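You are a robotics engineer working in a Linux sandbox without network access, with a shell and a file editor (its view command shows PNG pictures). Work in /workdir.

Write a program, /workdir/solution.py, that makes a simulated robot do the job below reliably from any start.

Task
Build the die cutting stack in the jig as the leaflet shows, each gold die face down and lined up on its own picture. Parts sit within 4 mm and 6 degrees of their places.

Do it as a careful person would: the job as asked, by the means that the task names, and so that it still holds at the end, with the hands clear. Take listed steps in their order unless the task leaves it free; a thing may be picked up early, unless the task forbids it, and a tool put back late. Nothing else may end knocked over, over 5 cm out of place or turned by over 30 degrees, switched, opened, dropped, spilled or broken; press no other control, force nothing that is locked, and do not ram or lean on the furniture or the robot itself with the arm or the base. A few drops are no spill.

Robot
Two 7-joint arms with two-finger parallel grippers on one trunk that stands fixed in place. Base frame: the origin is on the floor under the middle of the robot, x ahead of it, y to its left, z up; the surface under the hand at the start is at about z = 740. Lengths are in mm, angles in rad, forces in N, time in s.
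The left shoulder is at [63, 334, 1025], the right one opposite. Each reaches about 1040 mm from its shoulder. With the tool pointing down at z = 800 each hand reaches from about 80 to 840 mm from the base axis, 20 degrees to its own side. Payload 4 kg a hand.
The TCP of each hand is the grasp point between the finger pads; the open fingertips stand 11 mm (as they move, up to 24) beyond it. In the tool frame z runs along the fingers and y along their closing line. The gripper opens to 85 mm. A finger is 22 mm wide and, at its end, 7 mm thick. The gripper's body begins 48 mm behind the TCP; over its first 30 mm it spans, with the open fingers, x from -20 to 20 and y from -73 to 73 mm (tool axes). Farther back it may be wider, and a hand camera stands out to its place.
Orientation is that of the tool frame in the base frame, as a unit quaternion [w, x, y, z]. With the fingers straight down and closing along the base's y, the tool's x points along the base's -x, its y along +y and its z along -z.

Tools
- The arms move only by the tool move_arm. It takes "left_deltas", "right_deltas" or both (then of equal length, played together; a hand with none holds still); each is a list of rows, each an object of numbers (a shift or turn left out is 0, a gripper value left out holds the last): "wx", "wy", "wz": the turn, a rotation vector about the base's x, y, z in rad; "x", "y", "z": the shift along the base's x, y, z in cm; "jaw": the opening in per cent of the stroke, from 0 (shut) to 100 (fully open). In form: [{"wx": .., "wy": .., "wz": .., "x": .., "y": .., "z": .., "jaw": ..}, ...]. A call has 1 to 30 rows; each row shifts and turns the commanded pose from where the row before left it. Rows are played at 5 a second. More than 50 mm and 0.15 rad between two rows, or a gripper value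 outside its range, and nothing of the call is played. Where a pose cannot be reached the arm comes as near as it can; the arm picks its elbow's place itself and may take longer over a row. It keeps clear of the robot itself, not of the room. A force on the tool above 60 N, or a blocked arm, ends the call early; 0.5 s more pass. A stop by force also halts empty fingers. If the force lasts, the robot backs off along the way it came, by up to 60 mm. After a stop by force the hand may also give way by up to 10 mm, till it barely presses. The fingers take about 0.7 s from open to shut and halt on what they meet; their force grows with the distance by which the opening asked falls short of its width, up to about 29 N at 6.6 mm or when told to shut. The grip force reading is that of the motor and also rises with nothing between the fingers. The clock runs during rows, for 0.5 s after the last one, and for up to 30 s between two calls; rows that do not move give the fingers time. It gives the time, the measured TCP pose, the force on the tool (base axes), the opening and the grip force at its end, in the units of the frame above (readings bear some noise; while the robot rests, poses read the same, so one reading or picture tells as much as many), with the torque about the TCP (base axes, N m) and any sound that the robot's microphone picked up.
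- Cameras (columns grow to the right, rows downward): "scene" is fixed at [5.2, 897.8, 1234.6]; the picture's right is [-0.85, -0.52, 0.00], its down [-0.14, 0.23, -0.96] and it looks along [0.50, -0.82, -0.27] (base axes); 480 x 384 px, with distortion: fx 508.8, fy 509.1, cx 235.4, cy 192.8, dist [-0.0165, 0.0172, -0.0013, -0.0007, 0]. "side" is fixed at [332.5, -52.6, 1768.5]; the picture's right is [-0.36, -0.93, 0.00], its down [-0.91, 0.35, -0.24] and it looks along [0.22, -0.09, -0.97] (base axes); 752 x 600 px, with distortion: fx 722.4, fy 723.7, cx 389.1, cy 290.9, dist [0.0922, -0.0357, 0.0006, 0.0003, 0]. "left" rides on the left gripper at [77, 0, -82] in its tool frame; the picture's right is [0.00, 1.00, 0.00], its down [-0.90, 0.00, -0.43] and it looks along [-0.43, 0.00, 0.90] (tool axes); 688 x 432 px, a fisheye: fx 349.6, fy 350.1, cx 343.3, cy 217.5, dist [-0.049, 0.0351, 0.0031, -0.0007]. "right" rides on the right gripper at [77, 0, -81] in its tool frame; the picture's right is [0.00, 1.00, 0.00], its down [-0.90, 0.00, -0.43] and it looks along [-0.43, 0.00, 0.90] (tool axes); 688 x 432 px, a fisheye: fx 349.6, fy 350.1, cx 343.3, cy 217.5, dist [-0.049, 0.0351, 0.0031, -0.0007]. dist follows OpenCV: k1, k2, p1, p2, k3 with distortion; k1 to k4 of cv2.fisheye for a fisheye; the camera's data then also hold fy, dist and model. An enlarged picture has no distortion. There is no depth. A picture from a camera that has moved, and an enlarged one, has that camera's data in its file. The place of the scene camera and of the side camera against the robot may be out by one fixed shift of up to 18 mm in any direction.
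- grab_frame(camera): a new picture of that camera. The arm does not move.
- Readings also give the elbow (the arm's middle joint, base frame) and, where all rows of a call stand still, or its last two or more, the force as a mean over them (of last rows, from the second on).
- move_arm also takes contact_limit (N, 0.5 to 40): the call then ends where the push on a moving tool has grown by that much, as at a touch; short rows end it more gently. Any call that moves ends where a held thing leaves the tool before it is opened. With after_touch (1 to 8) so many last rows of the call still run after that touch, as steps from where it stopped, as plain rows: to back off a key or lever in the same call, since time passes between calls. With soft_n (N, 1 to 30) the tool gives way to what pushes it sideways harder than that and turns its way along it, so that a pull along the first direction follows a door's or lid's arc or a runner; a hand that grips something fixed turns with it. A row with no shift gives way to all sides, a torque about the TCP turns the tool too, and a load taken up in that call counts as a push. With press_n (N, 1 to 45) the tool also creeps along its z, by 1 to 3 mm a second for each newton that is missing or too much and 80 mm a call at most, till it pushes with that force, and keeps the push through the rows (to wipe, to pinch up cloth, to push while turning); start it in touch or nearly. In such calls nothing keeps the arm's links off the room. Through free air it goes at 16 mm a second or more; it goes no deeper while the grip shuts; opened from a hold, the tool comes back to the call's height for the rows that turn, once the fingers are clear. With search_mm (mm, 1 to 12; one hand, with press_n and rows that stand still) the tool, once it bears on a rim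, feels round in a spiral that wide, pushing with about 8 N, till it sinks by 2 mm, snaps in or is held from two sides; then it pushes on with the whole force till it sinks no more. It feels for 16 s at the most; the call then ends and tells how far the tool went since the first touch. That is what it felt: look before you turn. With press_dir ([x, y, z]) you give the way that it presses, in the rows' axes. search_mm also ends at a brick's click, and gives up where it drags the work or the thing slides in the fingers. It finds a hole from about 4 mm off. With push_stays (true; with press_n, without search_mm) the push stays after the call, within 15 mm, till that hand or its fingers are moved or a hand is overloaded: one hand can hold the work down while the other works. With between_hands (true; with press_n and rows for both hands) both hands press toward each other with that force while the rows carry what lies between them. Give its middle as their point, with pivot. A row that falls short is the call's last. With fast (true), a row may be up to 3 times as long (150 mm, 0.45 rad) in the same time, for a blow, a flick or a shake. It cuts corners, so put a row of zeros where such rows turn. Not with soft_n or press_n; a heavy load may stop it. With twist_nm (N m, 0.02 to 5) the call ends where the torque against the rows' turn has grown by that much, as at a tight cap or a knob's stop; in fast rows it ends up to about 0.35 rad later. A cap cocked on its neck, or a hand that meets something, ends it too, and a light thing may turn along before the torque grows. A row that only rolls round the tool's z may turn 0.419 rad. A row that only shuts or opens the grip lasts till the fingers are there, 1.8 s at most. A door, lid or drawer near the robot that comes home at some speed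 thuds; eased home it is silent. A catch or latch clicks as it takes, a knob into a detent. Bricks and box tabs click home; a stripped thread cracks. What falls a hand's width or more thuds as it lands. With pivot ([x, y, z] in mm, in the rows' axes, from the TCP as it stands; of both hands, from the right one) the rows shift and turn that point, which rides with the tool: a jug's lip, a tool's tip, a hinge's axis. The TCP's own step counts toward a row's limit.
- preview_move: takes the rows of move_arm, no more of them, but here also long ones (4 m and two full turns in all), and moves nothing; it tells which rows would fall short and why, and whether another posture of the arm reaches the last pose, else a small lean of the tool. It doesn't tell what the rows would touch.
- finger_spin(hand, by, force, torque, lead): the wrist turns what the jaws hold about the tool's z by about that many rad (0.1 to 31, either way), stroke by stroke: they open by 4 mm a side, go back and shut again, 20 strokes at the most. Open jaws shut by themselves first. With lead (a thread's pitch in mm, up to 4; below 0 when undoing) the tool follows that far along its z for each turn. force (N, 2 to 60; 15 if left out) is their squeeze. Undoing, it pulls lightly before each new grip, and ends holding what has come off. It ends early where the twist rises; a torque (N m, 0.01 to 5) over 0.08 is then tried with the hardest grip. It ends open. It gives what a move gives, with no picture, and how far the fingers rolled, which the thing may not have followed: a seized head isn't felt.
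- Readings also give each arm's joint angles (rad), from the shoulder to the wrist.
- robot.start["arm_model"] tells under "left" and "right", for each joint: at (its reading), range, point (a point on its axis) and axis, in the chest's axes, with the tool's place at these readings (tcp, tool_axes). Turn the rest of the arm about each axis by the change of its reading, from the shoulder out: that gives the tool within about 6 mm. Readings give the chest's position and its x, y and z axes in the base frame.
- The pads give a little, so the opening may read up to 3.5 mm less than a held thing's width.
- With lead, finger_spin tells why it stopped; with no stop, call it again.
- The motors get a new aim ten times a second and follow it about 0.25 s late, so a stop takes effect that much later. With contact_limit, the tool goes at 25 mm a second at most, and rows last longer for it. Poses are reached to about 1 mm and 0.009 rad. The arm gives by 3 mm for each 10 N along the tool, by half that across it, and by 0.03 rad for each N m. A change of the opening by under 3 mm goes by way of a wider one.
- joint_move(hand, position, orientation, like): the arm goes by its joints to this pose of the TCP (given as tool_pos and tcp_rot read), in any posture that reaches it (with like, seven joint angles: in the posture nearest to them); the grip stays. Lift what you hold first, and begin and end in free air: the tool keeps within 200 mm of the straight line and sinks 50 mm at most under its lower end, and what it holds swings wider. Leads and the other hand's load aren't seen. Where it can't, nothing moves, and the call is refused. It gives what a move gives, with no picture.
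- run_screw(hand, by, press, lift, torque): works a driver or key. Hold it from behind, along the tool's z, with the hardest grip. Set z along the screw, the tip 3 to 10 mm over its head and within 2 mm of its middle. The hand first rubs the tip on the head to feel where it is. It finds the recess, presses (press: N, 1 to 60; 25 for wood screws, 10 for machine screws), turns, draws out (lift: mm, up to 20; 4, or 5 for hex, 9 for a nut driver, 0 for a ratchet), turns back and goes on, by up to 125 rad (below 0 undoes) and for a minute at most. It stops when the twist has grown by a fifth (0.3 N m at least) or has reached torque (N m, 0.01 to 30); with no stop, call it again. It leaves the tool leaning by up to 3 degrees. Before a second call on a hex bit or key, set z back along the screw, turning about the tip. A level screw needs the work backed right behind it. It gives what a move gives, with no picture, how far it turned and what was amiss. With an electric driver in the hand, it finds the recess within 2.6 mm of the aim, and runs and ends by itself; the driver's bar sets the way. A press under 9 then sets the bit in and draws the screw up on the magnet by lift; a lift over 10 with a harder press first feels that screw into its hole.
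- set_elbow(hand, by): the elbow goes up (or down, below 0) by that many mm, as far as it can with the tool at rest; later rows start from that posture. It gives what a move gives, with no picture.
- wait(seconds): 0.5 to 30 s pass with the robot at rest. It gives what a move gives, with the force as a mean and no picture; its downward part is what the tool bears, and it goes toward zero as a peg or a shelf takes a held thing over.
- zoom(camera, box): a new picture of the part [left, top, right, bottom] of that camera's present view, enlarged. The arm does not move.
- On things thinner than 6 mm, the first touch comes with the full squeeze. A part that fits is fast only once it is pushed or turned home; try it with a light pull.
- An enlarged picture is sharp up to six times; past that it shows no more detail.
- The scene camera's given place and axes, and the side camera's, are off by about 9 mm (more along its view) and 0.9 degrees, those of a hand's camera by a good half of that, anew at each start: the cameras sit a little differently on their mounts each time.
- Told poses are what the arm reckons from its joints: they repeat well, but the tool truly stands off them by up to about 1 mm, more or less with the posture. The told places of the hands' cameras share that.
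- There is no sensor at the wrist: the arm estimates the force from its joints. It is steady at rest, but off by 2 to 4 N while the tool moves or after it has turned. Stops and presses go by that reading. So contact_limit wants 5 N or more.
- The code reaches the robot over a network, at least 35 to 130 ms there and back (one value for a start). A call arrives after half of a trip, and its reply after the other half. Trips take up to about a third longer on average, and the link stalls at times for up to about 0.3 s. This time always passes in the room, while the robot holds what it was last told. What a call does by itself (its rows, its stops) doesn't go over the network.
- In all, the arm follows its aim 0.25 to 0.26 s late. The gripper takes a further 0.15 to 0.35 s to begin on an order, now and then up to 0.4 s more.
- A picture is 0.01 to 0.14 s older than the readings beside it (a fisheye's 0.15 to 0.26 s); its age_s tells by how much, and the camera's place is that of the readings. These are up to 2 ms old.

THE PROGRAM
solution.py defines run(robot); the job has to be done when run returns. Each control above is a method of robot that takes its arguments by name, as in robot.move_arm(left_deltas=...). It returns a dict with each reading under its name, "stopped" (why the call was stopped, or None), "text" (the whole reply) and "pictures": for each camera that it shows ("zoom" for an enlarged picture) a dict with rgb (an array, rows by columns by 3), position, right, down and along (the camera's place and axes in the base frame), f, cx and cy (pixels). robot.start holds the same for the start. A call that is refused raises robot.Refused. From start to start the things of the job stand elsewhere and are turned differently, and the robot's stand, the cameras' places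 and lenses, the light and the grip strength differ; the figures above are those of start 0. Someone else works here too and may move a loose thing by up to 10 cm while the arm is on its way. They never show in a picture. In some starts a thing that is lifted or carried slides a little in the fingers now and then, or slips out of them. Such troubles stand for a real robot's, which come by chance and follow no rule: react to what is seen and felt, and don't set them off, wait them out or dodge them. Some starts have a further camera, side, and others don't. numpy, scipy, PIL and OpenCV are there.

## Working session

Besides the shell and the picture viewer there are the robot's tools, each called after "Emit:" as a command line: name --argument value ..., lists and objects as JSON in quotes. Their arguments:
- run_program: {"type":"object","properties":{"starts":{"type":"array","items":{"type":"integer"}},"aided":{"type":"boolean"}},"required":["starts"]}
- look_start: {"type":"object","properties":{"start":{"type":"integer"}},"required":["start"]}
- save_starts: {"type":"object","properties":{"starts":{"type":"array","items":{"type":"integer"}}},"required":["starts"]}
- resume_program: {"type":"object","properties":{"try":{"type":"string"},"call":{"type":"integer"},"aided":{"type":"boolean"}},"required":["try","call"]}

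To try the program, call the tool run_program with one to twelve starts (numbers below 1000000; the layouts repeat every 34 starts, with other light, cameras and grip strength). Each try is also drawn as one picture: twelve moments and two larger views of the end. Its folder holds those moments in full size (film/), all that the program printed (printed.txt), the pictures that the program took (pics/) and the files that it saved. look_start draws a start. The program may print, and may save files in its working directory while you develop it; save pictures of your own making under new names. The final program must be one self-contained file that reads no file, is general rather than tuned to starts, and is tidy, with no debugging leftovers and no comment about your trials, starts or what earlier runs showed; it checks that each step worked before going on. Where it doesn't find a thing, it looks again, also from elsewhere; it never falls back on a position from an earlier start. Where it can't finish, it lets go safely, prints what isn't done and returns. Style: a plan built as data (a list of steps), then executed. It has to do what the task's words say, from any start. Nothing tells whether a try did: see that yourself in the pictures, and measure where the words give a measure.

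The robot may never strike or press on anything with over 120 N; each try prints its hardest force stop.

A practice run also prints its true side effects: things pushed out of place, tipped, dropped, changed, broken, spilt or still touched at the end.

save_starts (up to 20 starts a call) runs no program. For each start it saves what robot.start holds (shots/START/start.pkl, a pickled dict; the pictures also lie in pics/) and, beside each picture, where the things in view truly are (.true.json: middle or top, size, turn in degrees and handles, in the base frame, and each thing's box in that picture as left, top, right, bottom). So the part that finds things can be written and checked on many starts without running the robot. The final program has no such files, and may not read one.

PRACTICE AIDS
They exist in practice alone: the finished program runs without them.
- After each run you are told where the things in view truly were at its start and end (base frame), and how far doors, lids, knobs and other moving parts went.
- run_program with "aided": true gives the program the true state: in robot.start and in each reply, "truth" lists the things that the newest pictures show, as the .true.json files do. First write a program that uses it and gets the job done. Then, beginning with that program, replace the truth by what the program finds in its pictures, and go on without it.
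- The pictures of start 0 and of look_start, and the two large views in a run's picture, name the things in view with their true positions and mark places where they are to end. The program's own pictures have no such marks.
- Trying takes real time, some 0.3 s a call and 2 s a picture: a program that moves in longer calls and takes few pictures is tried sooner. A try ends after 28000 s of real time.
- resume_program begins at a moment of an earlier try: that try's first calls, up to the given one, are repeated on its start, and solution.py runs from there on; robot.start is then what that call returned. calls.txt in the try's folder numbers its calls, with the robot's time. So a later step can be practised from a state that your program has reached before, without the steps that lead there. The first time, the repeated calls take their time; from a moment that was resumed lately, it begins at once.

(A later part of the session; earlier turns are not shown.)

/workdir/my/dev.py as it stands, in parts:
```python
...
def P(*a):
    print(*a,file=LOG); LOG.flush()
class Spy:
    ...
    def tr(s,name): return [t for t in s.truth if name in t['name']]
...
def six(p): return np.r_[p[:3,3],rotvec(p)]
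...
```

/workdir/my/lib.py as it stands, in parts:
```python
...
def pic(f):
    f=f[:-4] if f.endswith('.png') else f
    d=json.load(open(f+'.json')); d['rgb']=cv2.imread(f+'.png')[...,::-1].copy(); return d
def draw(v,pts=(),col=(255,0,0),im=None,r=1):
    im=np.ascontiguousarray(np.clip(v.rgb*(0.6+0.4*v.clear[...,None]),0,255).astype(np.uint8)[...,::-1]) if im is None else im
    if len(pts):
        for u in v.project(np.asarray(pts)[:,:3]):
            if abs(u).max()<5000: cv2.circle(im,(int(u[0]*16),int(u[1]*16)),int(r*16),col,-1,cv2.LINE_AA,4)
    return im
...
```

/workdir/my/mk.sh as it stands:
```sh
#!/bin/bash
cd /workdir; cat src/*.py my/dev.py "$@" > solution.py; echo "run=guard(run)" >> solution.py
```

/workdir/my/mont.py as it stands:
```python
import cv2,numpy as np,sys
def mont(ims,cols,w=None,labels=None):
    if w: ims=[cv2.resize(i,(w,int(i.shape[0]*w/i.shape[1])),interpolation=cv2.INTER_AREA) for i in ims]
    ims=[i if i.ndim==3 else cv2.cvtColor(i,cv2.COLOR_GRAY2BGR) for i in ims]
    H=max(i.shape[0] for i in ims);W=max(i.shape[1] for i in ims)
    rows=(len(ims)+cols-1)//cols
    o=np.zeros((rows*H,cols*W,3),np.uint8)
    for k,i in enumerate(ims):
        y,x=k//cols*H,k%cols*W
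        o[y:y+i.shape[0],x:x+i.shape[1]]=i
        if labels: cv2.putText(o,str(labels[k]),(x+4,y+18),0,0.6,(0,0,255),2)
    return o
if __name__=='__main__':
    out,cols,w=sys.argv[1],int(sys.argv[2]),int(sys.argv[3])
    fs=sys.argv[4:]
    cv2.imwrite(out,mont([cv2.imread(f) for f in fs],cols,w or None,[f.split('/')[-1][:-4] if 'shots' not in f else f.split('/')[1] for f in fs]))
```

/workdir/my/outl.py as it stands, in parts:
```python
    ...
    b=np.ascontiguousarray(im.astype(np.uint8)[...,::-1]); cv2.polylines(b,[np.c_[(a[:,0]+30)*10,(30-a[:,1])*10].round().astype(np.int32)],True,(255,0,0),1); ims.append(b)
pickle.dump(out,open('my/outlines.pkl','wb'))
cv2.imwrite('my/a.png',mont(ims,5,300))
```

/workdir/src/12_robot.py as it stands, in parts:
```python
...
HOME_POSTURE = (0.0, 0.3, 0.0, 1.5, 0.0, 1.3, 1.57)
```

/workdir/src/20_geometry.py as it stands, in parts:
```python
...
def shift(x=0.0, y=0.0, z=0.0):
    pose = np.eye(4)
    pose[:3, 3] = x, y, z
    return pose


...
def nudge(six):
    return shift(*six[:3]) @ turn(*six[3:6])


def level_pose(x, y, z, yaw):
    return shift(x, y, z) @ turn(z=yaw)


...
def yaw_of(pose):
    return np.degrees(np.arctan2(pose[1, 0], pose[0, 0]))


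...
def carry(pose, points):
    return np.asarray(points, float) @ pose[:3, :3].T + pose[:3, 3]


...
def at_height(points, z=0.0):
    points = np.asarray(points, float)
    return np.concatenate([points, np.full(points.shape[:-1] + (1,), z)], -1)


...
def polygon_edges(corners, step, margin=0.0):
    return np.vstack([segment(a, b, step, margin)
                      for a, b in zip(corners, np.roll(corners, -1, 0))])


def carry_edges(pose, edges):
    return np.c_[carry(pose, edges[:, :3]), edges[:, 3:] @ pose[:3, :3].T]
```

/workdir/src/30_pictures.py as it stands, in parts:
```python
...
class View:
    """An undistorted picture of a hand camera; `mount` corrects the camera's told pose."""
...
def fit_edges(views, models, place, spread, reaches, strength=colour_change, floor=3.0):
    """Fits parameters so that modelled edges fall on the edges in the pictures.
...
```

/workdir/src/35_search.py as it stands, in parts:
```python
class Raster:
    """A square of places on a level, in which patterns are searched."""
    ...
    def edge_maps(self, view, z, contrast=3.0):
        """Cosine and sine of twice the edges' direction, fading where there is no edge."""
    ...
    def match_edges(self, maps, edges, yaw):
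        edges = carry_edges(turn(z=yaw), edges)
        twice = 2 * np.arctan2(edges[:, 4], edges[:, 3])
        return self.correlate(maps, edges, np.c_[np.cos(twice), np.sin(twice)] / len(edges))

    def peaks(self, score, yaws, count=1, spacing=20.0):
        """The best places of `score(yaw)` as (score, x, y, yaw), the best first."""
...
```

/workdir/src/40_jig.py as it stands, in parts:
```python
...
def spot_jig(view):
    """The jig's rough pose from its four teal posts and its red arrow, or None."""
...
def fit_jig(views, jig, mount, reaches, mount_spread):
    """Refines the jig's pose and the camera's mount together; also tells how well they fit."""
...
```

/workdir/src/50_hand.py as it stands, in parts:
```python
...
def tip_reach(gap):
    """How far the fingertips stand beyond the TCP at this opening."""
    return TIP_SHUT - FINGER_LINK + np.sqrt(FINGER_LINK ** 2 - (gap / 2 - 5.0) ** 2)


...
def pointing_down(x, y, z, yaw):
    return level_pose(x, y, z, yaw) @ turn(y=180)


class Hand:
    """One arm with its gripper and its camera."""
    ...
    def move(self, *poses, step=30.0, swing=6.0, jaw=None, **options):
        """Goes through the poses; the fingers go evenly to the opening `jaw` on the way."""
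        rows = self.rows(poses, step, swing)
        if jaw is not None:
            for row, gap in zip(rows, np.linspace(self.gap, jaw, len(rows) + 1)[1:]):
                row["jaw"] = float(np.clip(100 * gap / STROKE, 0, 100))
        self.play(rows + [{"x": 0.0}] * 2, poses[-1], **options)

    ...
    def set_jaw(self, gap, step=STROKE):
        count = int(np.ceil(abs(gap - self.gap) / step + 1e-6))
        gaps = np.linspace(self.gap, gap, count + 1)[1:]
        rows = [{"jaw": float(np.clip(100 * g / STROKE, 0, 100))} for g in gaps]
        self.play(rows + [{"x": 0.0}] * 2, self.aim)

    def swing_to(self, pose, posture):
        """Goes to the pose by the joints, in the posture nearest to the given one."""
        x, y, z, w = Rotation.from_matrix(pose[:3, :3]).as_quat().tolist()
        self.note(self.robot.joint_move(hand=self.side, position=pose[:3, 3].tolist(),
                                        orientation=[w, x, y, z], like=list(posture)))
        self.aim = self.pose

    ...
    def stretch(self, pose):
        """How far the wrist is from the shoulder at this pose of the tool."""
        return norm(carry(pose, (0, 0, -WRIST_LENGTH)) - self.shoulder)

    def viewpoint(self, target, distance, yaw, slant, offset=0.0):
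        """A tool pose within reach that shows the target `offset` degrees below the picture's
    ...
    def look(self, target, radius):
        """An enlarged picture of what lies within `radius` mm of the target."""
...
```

```bash
cd /workdir
cat > my/e4.py <<'E'
def run(robot):
    robot=Spy(robot); log=[]
    L,R=Hand(robot,'left'),Hand(robot,'right')
    def shot(tag,h,c,r):
        v=h.look(c,r); log.append(dict(tag=tag,side=h.side,pose=h.pose,gap=h.gap,q=h.joints,pic=dict(rgb=v.rgb.astype(np.uint8),f=v.focal,cx=v.centre[0],cy=v.centre[1],position=v.told[:3,3],right=v.told[:3,0],down=v.told[:3,1],along=v.told[:3,2]))); return v
    try:
      for h in (L,R):
        h.move(shift(z=max(0,1100-h.pose[2,3]))@h.pose)
        h.swing_to(pointing_down(420,380*h.sign,1100,90*h.sign),HOME_POSTURE)
      R.move(R.viewpoint((640,-100,780),430,-60,20,-8))
      jig=spot_jig(shot('over',R,(640,-100,780),400)); P('spot',six(jig))
      for h in (R,L):
        V=[]
        for d,yaw,sl in ((400,30,30),(300,20,10),(310,160,5),(330,90,-25),(300,90,15)):
            h.move(h.viewpoint(jig[:3,3],d,yaw*h.sign,sl,-10)); V.append(shot('jig',h,jig[:3,3],185))
        jig,h.mount,sh=fit_jig(V,jig,h.mount,[12,8,5,3,2,1,1],[6,6,6,.7,.7,.7]); h.jig=jig
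        P(h.side,six(jig),six(h.mount),sh,robot.n)
        shot('fing',h,carry(h.pose,[0,0,5]),62); h.set_jaw(30); shot('fing',h,carry(h.pose,[0,0,10]),35)
        g=jig@shift(-40,0,tip_reach(30))@pointing_down(0,0,0,90*h.sign)
        if h.stretch(shift(z=30)@g)<725:
            h.move(shift(z=30)@g); h.move(shift(z=4)@g); f0=h.force
            for z in (2,1,0,-1,-2,-3):
                h.move(shift(z=z)@g)
                if h.force[2]-f0[2]>3: break
            tz=h.pose[2,3]-tip_reach(h.gap); P('touch',z,tz,h.force-f0); log.append(dict(tag='touch',side=h.side,z=tz))
            h.move(shift(z=30)@g,h.viewpoint(jig[:3,3],330,90*h.sign,5,-10),jaw=85)
        else: h.set_jaw(85)
        if h is R:
            c=carry(jig,[-40,-280,-13]); h.move(h.viewpoint(c,400,-90,5,-12)); shot('board',h,c,280)
            c=np.array(robot.tr('board')[0]['centre'])+[0,0,19]; h.move(h.viewpoint(c,290,-90,10,-12)); shot('board2',h,c,150)
        else:
            c=carry(jig,[-30,270,60])
            for yaw,sl in ((90,30),(90,-5),(30,30)):
                h.move(h.viewpoint(c,380,yaw,sl,-10)); shot('rack',h,c,300)
        h.move(pointing_down(420,380*h.sign,1100,90*h.sign))
      P(robot.n)
    finally: pickle.dump(log,open('log.pkl','wb'))
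E
my/mk.sh my/e4.py
cat > my/sheet.py <<'E'
from lib import *
O=pickle.load(open('my/outlines.pkl','rb'))
m=nudge([3.,-1.64,-3.36,-0.39,0.2,-0.09])
V=[View(pic(f),m) for f in sorted(glob.glob('runs/013_start6/pics/*zoom.png'))[-5:]]
sq=polygon_edges(at_height([(76,76),(-76,76),(-76,-76),(76,-76)]),3,3)
S=level_pose(631,-68,792.1,-.5)
f=fit_edges(V,[sq]*5,lambda x,k:S@nudge(x),[5,5,3,.2,.2,3],[4,2,1,.5,.5],lambda s:abs(s[...,0]-s[...,1]),1); S=S@nudge(f.values); print(six(S),f.share)
ra=Raster(S[:2,3],80,1.); M=ra.edge_maps(V[0],S[2,3]); im=draw(V[0],carry_edges(S,sq)); lay={}
for n,o in O.items():
    e=polygon_edges(at_height(o['poly']),1.5,.4)
    (sc,x,y,a),=ra.peaks(lambda a:ra.match_edges(M,e,a),np.arange(-180,180,4)); p=level_pose(x,y,S[2,3],a)
    f=fit_edges(V,[e]*5,lambda x,k:p@nudge(x),[5,5,.01,.01,.01,5],[2,2,2,2]); p=p@nudge(f.values); q=inv(S)@p
    print(n,round(sc,2),q[:2,3],round(yaw_of(q),2),carry(q,[*o['hole'],0])[:2]); draw(V[0],carry_edges(p,e),im=im,r=.7,col=(0,0,0))
cv2.imwrite('my/a.png',np.hstack([im,draw(V[1])]))
E
python3 my/sheet.py
```

```text
Traceback (most recent call last):
  File "/workdir/my/sheet.py", line 7, in <module>
    f=fit_edges(V,[sq]*5,lambda x,k:S@nudge(x),[5,5,3,.2,.2,3],[4,2,1,.5,.5],lambda s:abs(s[...,0]-s[...,1]),1); S=S@nudge(f.values); print(six(S),f.share)
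                                                                                                                                            ^^^
NameError: name 'six' is not defined
```

View /workdir/my/a.png

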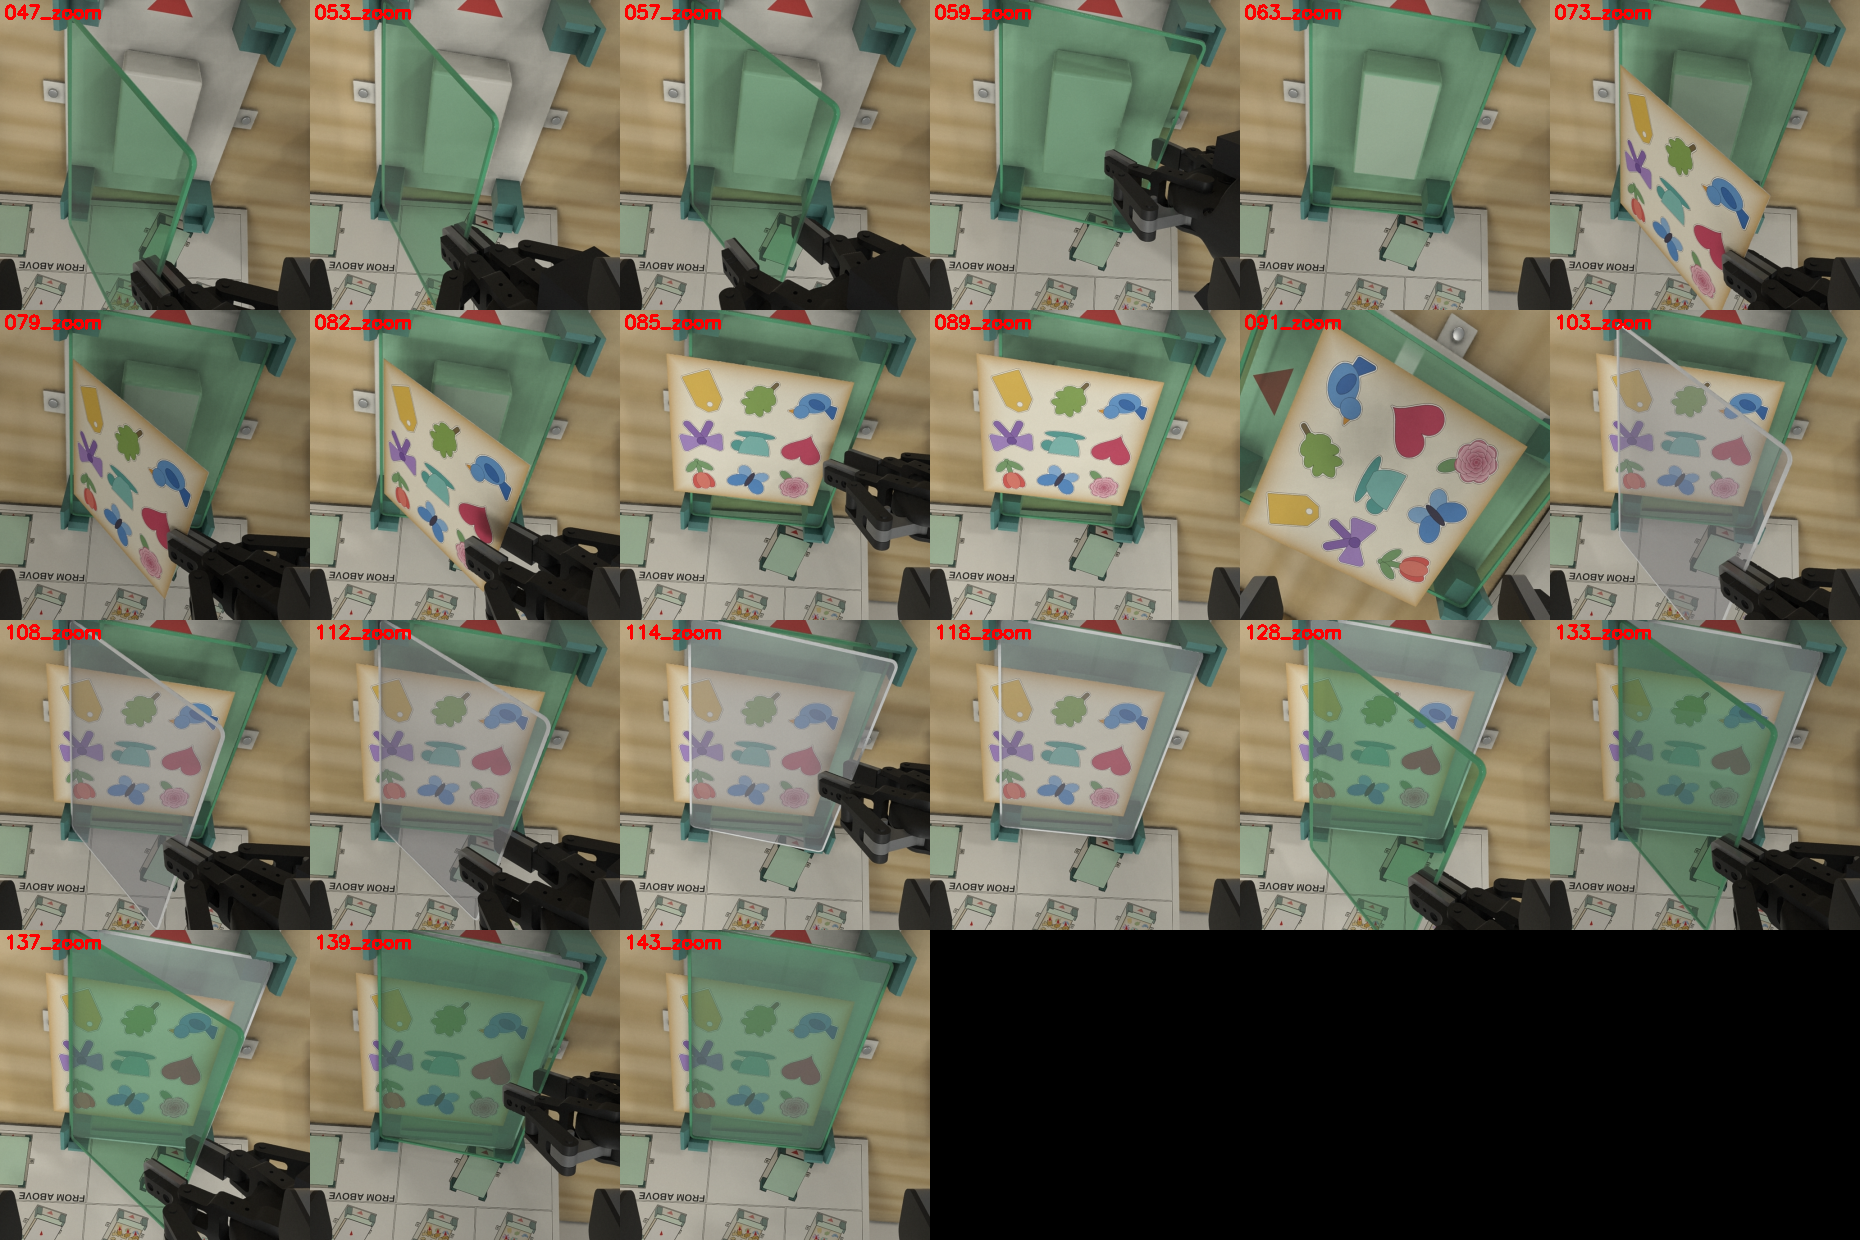

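Emit:
run_program --starts '[0,4,8,18,24,33]' --aided true

```text
start 0: the program ran to its end; ended at 97 s after 58 calls; force stops 0; side effects: none; picture: runs/014_start0/film.png
truly, at the start (base frame, mm): green cutting plate middle [595.0, 124.0, 827.0], turned -95.0 degrees; garden topper sheet middle [591.0, 74.0, 826.0], turned -95.0 degrees; wild rose die middle [544.0, -503.0, 776.0], turned -45.0 degrees; butterfly die middle [641.0, -312.0, 776.0], turned -120.0 degrees; tulip die middle [519.0, -435.0, 776.0], turned -45.0 degrees; heart die middle [614.0, -475.0, 776.0], turned -97.0 degrees; teacup die middle [495.0, -368.0, 776.0], turned -35.0 degrees; bow die middle [591.0, -408.0, 776.0], turned -85.0 degrees; bluebird die middle [692.0, -448.0, 776.0], turned -50.0 degrees; oak leaf die middle [566.0, -341.0, 776.0], turned -65.0 degrees; gift tag die middle [667.0, -380.0, 776.0], turned -80.0 degrees; milky shim middle [600.0, 174.0, 827.0], turned -95.0 degrees; green cutting plate middle [604.0, 223.0, 827.0], turned -95.0 degrees; plate rack middle [597.0, 146.0, 759.0], turned -95.0 degrees; die board middle [593.0, -408.0, 758.0], turned -70.0 degrees
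truly, at the end (base frame, mm): green cutting plate middle [595.0, 124.0, 827.0], turned -95.0 degrees; garden topper sheet middle [591.0, 74.0, 826.0], turned -95.0 degrees; wild rose die middle [544.0, -503.0, 776.0], turned -45.0 degrees; butterfly die middle [641.0, -312.0, 776.0], turned -120.0 degrees; tulip die middle [519.0, -435.0, 776.0], turned -45.0 degrees; heart die middle [614.0, -475.0, 776.0], turned -97.0 degrees; teacup die middle [495.0, -368.0, 776.0], turned -35.0 degrees; bow die middle [591.0, -408.0, 776.0], turned -85.0 degrees; bluebird die middle [692.0, -448.0, 776.0], turned -50.0 degrees; oak leaf die middle [566.0, -341.0, 776.0], turned -65.0 degrees; gift tag die middle [667.0, -380.0, 776.0], turned -80.0 degrees; milky shim middle [600.0, 174.0, 827.0], turned -95.0 degrees; green cutting plate middle [604.0, 223.0, 827.0], turned -95.0 degrees; die board middle [593.0, -408.0, 758.0], turned -70.0 degrees

start 4: the program ran to its end; ended at 97 s after 52 calls; force stops 0; side effects: none; picture: runs/014_start4/film.png
truly, at the start (base frame, mm): green cutting plate middle [696.0, 66.0, 827.0], turned -111.0 degrees; garden topper sheet middle [678.0, 19.0, 826.0], turned -111.0 degrees; wild rose die middle [551.0, -517.0, 776.0], turned -69.0 degrees; butterfly die middle [718.0, -383.0, 776.0], turned -144.0 degrees; tulip die middle [557.0, -445.0, 776.0], turned -69.0 degrees; heart die middle [627.0, -520.0, 776.0], turned -121.0 degrees; teacup die middle [562.0, -374.0, 776.0], turned -59.0 degrees; bow die middle [634.0, -450.0, 776.0], turned -109.0 degrees; bluebird die middle [709.0, -528.0, 776.0], turned -74.0 degrees; oak leaf die middle [638.0, -378.0, 776.0], turned -89.0 degrees; gift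 tag die middle [714.0, -456.0, 776.0], turned -104.0 degrees; milky shim middle [714.0, 112.0, 827.0], turned -111.0 degrees; green cutting plate middle [732.0, 159.0, 827.0], turned -111.0 degrees; die board middle [635.0, -450.0, 758.0], turned -94.0 degrees
truly, at the end (base frame, mm): green cutting plate middle [696.0, 66.0, 827.0], turned -111.0 degrees; garden topper sheet middle [678.0, 19.0, 826.0], turned -111.0 degrees; wild rose die middle [551.0, -517.0, 776.0], turned -69.0 degrees; butterfly die middle [718.0, -383.0, 776.0], turned -144.0 degrees; tulip die middle [557.0, -445.0, 776.0], turned -69.0 degrees; heart die middle [627.0, -520.0, 776.0], turned -121.0 degrees; teacup die middle [562.0, -374.0, 776.0], turned -59.0 degrees; bow die middle [634.0, -450.0, 776.0], turned -109.0 degrees; bluebird die middle [709.0, -528.0, 776.0], turned -74.0 degrees; oak leaf die middle [638.0, -378.0, 776.0], turned -89.0 degrees; gift tag die middle [714.0, -456.0, 776.0], turned -104.0 degrees; milky shim middle [714.0, 112.0, 827.0], turned -111.0 degrees; green cutting plate middle [732.0, 159.0, 827.0], turned -111.0 degrees; die board middle [635.0, -450.0, 758.0], turned -94.0 degrees

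start 8: the program ran to its end; ended at 90 s after 53 calls; force stops 0; side effects: none; picture: runs/014_start8/film.png
truly, at the start (base frame, mm): green cutting plate middle [684.0, 245.0, 827.0], turned -71.0 degrees; garden topper sheet middle [700.0, 197.0, 826.0], turned -71.0 degrees; wild rose die middle [582.0, -309.0, 776.0], turned -83.0 degrees; butterfly die middle [776.0, -220.0, 776.0], turned -158.0 degrees; tulip die middle [605.0, -241.0, 776.0], turned -83.0 degrees; heart die middle [655.0, -330.0, 776.0], turned -135.0 degrees; teacup die middle [628.0, -172.0, 776.0], turned -73.0 degrees; bow die middle [679.0, -264.0, 776.0], turned -123.0 degrees; bluebird die middle [732.0, -358.0, 776.0], turned -88.0 degrees; oak leaf die middle [700.0, -196.0, 776.0], turned -103.0 degrees; gift tag die middle [755.0, -290.0, 776.0], turned -118.0 degrees; milky shim middle [668.0, 292.0, 827.0], turned -71.0 degrees; green cutting plate middle [652.0, 340.0, 827.0], turned -71.0 degrees; die board middle [680.0, -265.0, 758.0], turned -108.0 degrees; plate rack middle [677.0, 266.0, 759.0], turned -71.0 degrees
truly, at the end (base frame, mm): green cutting plate middle [684.0, 245.0, 827.0], turned -71.0 degrees; garden topper sheet middle [700.0, 197.0, 826.0], turned -71.0 degrees; wild rose die middle [582.0, -309.0, 776.0], turned -83.0 degrees; butterfly die middle [776.0, -220.0, 776.0], turned -158.0 degrees; tulip die middle [605.0, -241.0, 776.0], turned -83.0 degrees; heart die middle [655.0, -330.0, 776.0], turned -135.0 degrees; teacup die middle [628.0, -172.0, 776.0], turned -73.0 degrees; bow die middle [679.0, -264.0, 776.0], turned -123.0 degrees; bluebird die middle [732.0, -358.0, 776.0], turned -88.0 degrees;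 oak leaf die middle [700.0, -196.0, 776.0], turned -103.0 degrees; gift tag die middle [755.0, -290.0, 776.0], turned -118.0 degrees; milky shim middle [668.0, 292.0, 827.0], turned -71.0 degrees; green cutting plate middle [652.0, 340.0, 827.0], turned -71.0 degrees; plate rack middle [677.0, 266.0, 759.0], turned -71.0 degrees

start 18: the program ran to its end; ended at 102 s after 56 calls; force stops 0; side effects: none; picture: runs/014_start18/film.png
truly, at the start (base frame, mm): green cutting plate middle [484.0, 96.0, 827.0], turned -113.0 degrees; garden topper sheet middle [465.0, 50.0, 826.0], turned -113.0 degrees; wild rose die middle [467.0, -536.0, 776.0], turned -45.0 degrees; butterfly die middle [565.0, -346.0, 776.0], turned -120.0 degrees; tulip die middle [443.0, -468.0, 776.0], turned -45.0 degrees; heart die middle [537.0, -508.0, 776.0], turned -97.0 degrees; teacup die middle [418.0, -400.0, 776.0], turned -35.0 degrees; bow die middle [515.0, -441.0, 776.0], turned -85.0 degrees; bluebird die middle [615.0, -482.0, 776.0], turned -50.0 degrees; oak leaf die middle [490.0, -374.0, 776.0], turned -65.0 degrees; gift tag die middle [591.0, -413.0, 776.0], turned -80.0 degrees; milky shim middle [504.0, 142.0, 827.0], turned -113.0 degrees; green cutting plate middle [524.0, 188.0, 827.0], turned -113.0 degrees; plate rack middle [493.0, 117.0, 759.0], turned -113.0 degrees; die board middle [517.0, -440.0, 758.0], turned -70.0 degrees; ink cube middle [498.0, -760.0, 750.0], turned -100.0 degrees
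truly, at the end (base frame, mm): green cutting plate middle [484.0, 96.0, 827.0], turned -113.0 degrees; garden topper sheet middle [465.0, 50.0, 826.0], turned -113.0 degrees; wild rose die middle [467.0, -536.0, 776.0], turned -45.0 degrees; butterfly die middle [565.0, -346.0, 776.0], turned -120.0 degrees; tulip die middle [443.0, -468.0, 776.0], turned -45.0 degrees; heart die middle [537.0, -508.0, 776.0], turned -97.0 degrees; teacup die middle [418.0, -400.0, 776.0], turned -35.0 degrees; bow die middle [515.0, -441.0, 776.0], turned -85.0 degrees; bluebird die middle [615.0, -482.0, 776.0], turned -50.0 degrees; oak leaf die middle [490.0, -374.0, 776.0], turned -65.0 degrees; gift tag die middle [591.0, -413.0, 776.0], turned -80.0 degrees; milky shim middle [504.0, 142.0, 827.0], turned -113.0 degrees; green cutting plate middle [524.0, 188.0, 827.0], turned -113.0 degrees; die board middle [517.0, -440.0, 758.0], turned -70.0 degrees; plate rack middle [493.0, 117.0, 759.0], turned -113.0 degrees

start 24: the program ran to its end; ended at 97 s after 51 calls; force stops 0; side effects: none; picture: runs/014_start24/film.png
truly, at the start (base frame, mm): green cutting plate middle [689.0, 140.0, 827.0], turned -123.0 degrees; garden topper sheet middle [661.0, 98.0, 826.0], turned -123.0 degrees; wild rose die middle [580.0, -462.0, 776.0], turned -79.0 degrees; butterfly die middle [768.0, -361.0, 776.0], turned -154.0 degrees; tulip die middle [598.0, -392.0, 776.0], turned -79.0 degrees; heart die middle [654.0, -478.0, 776.0], turned -131.0 degrees; teacup die middle [617.0, -322.0, 776.0], turned -69.0 degrees; bow die middle [673.0, -411.0, 776.0], turned -119.0 degrees; bluebird die middle [733.0, -501.0, 776.0], turned -84.0 degrees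; oak leaf die middle [691.0, -341.0, 776.0], turned -99.0 degrees; gift tag die middle [751.0, -432.0, 776.0], turned -114.0 degrees; milky shim middle [716.0, 181.0, 827.0], turned -123.0 degrees; green cutting plate middle [744.0, 223.0, 827.0], turned -123.0 degrees; die board middle [675.0, -411.0, 758.0], turned -104.0 degrees; plate rack middle [701.0, 158.0, 759.0], turned -123.0 degrees; ink cube middle [648.0, -710.0, 750.0], turned -100.0 degrees
truly, at the end (base frame, mm): green cutting plate middle [689.0, 140.0, 827.0], turned -123.0 degrees; garden topper sheet middle [661.0, 98.0, 826.0], turned -123.0 degrees; wild rose die middle [580.0, -462.0, 776.0], turned -79.0 degrees; butterfly die middle [768.0, -361.0, 776.0], turned -154.0 degrees; tulip die middle [598.0, -392.0, 776.0], turned -79.0 degrees; heart die middle [654.0, -478.0, 776.0], turned -131.0 degrees; teacup die middle [617.0, -322.0, 776.0], turned -69.0 degrees; bow die middle [673.0, -411.0, 776.0], turned -119.0 degrees; bluebird die middle [733.0, -501.0, 776.0], turned -84.0 degrees; oak leaf die middle [691.0, -341.0, 776.0], turned -99.0 degrees; gift tag die middle [751.0, -432.0, 776.0], turned -114.0 degrees; milky shim middle [716.0, 181.0, 827.0], turned -123.0 degrees; green cutting plate middle [744.0, 223.0, 827.0], turned -123.0 degrees; die board middle [675.0, -411.0, 758.0], turned -104.0 degrees

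start 33: the program ran to its end; ended at 104 s after 58 calls; force stops 0; side effects: none; picture: runs/014_start33/film.png
truly, at the start (base frame, mm): green cutting plate middle [656.0, 189.0, 827.0], turned -93.0 degrees; garden topper sheet middle [653.0, 139.0, 826.0], turned -93.0 degrees; wild rose die middle [602.0, -361.0, 776.0], turned -63.0 degrees; butterfly die middle [753.0, -210.0, 776.0], turned -138.0 degrees; tulip die middle [599.0, -289.0, 776.0], turned -63.0 degrees; heart die middle [677.0, -356.0, 776.0], turned -115.0 degrees; teacup die middle [597.0, -217.0, 776.0], turned -53.0 degrees; bow die middle [677.0, -285.0, 776.0], turned -103.0 degrees; bluebird die middle [760.0, -355.0, 776.0], turned -68.0 degrees; oak leaf die middle [673.0, -214.0, 776.0], turned -83.0 degrees; gift tag die middle [758.0, -283.0, 776.0], turned -98.0 degrees; milky shim middle [659.0, 239.0, 827.0], turned -93.0 degrees; green cutting plate middle [661.0, 289.0, 827.0], turned -93.0 degrees; die board middle [678.0, -286.0, 758.0], turned -88.0 degrees
truly, at the end (base frame, mm): green cutting plate middle [656.0, 189.0, 827.0], turned -93.0 degrees; garden topper sheet middle [653.0, 139.0, 826.0], turned -93.0 degrees; wild rose die middle [602.0, -361.0, 776.0], turned -63.0 degrees; butterfly die middle [753.0, -210.0, 776.0], turned -138.0 degrees; tulip die middle [599.0, -289.0, 776.0], turned -63.0 degrees; heart die middle [677.0, -356.0, 776.0], turned -115.0 degrees; teacup die middle [597.0, -217.0, 776.0], turned -53.0 degrees; bow die middle [677.0, -285.0, 776.0], turned -103.0 degrees; bluebird die middle [760.0, -355.0, 776.0], turned -68.0 degrees; oak leaf die middle [673.0, -214.0, 776.0], turned -83.0 degrees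; gift tag die middle [758.0, -283.0, 776.0], turned -98.0 degrees; milky shim middle [659.0, 239.0, 827.0], turned -93.0 degrees; green cutting plate middle [661.0, 289.0, 827.0], turned -93.0 degrees; die board middle [678.0, -286.0, 758.0], turned -88.0 degrees; plate rack middle [657.0, 211.0, 759.0], turned -93.0 degrees
```

```bash
cd /workdir && ls && ls src my && wc -l src/*
```

```text
my
pics
runs
shots
solution.py
src
start0
my:
a.png
b.png
base.py
c.png
cal2.npy
cal2b.npy
cam.py
dev.py
e1.py
e2.py
e3.py
e4.py
e_cal.py
fithole.py
fitjig.py
fitjig2.py
jigs.pkl
lib.py
mk.sh
mont.py
outl.py
outlines.pkl
sheet.py
t.py

src:
00_head.py
10_parts.py
12_robot.py
20_geometry.py
30_pictures.py
35_search.py
40_jig.py
50_hand.py
   14 src/00_head.py
   12 src/10_parts.py
   10 src/12_robot.py
   70 src/20_geometry.py
  134 src/30_pictures.py
   58 src/35_search.py
   71 src/40_jig.py
  159 src/50_hand.py
  528 total
```

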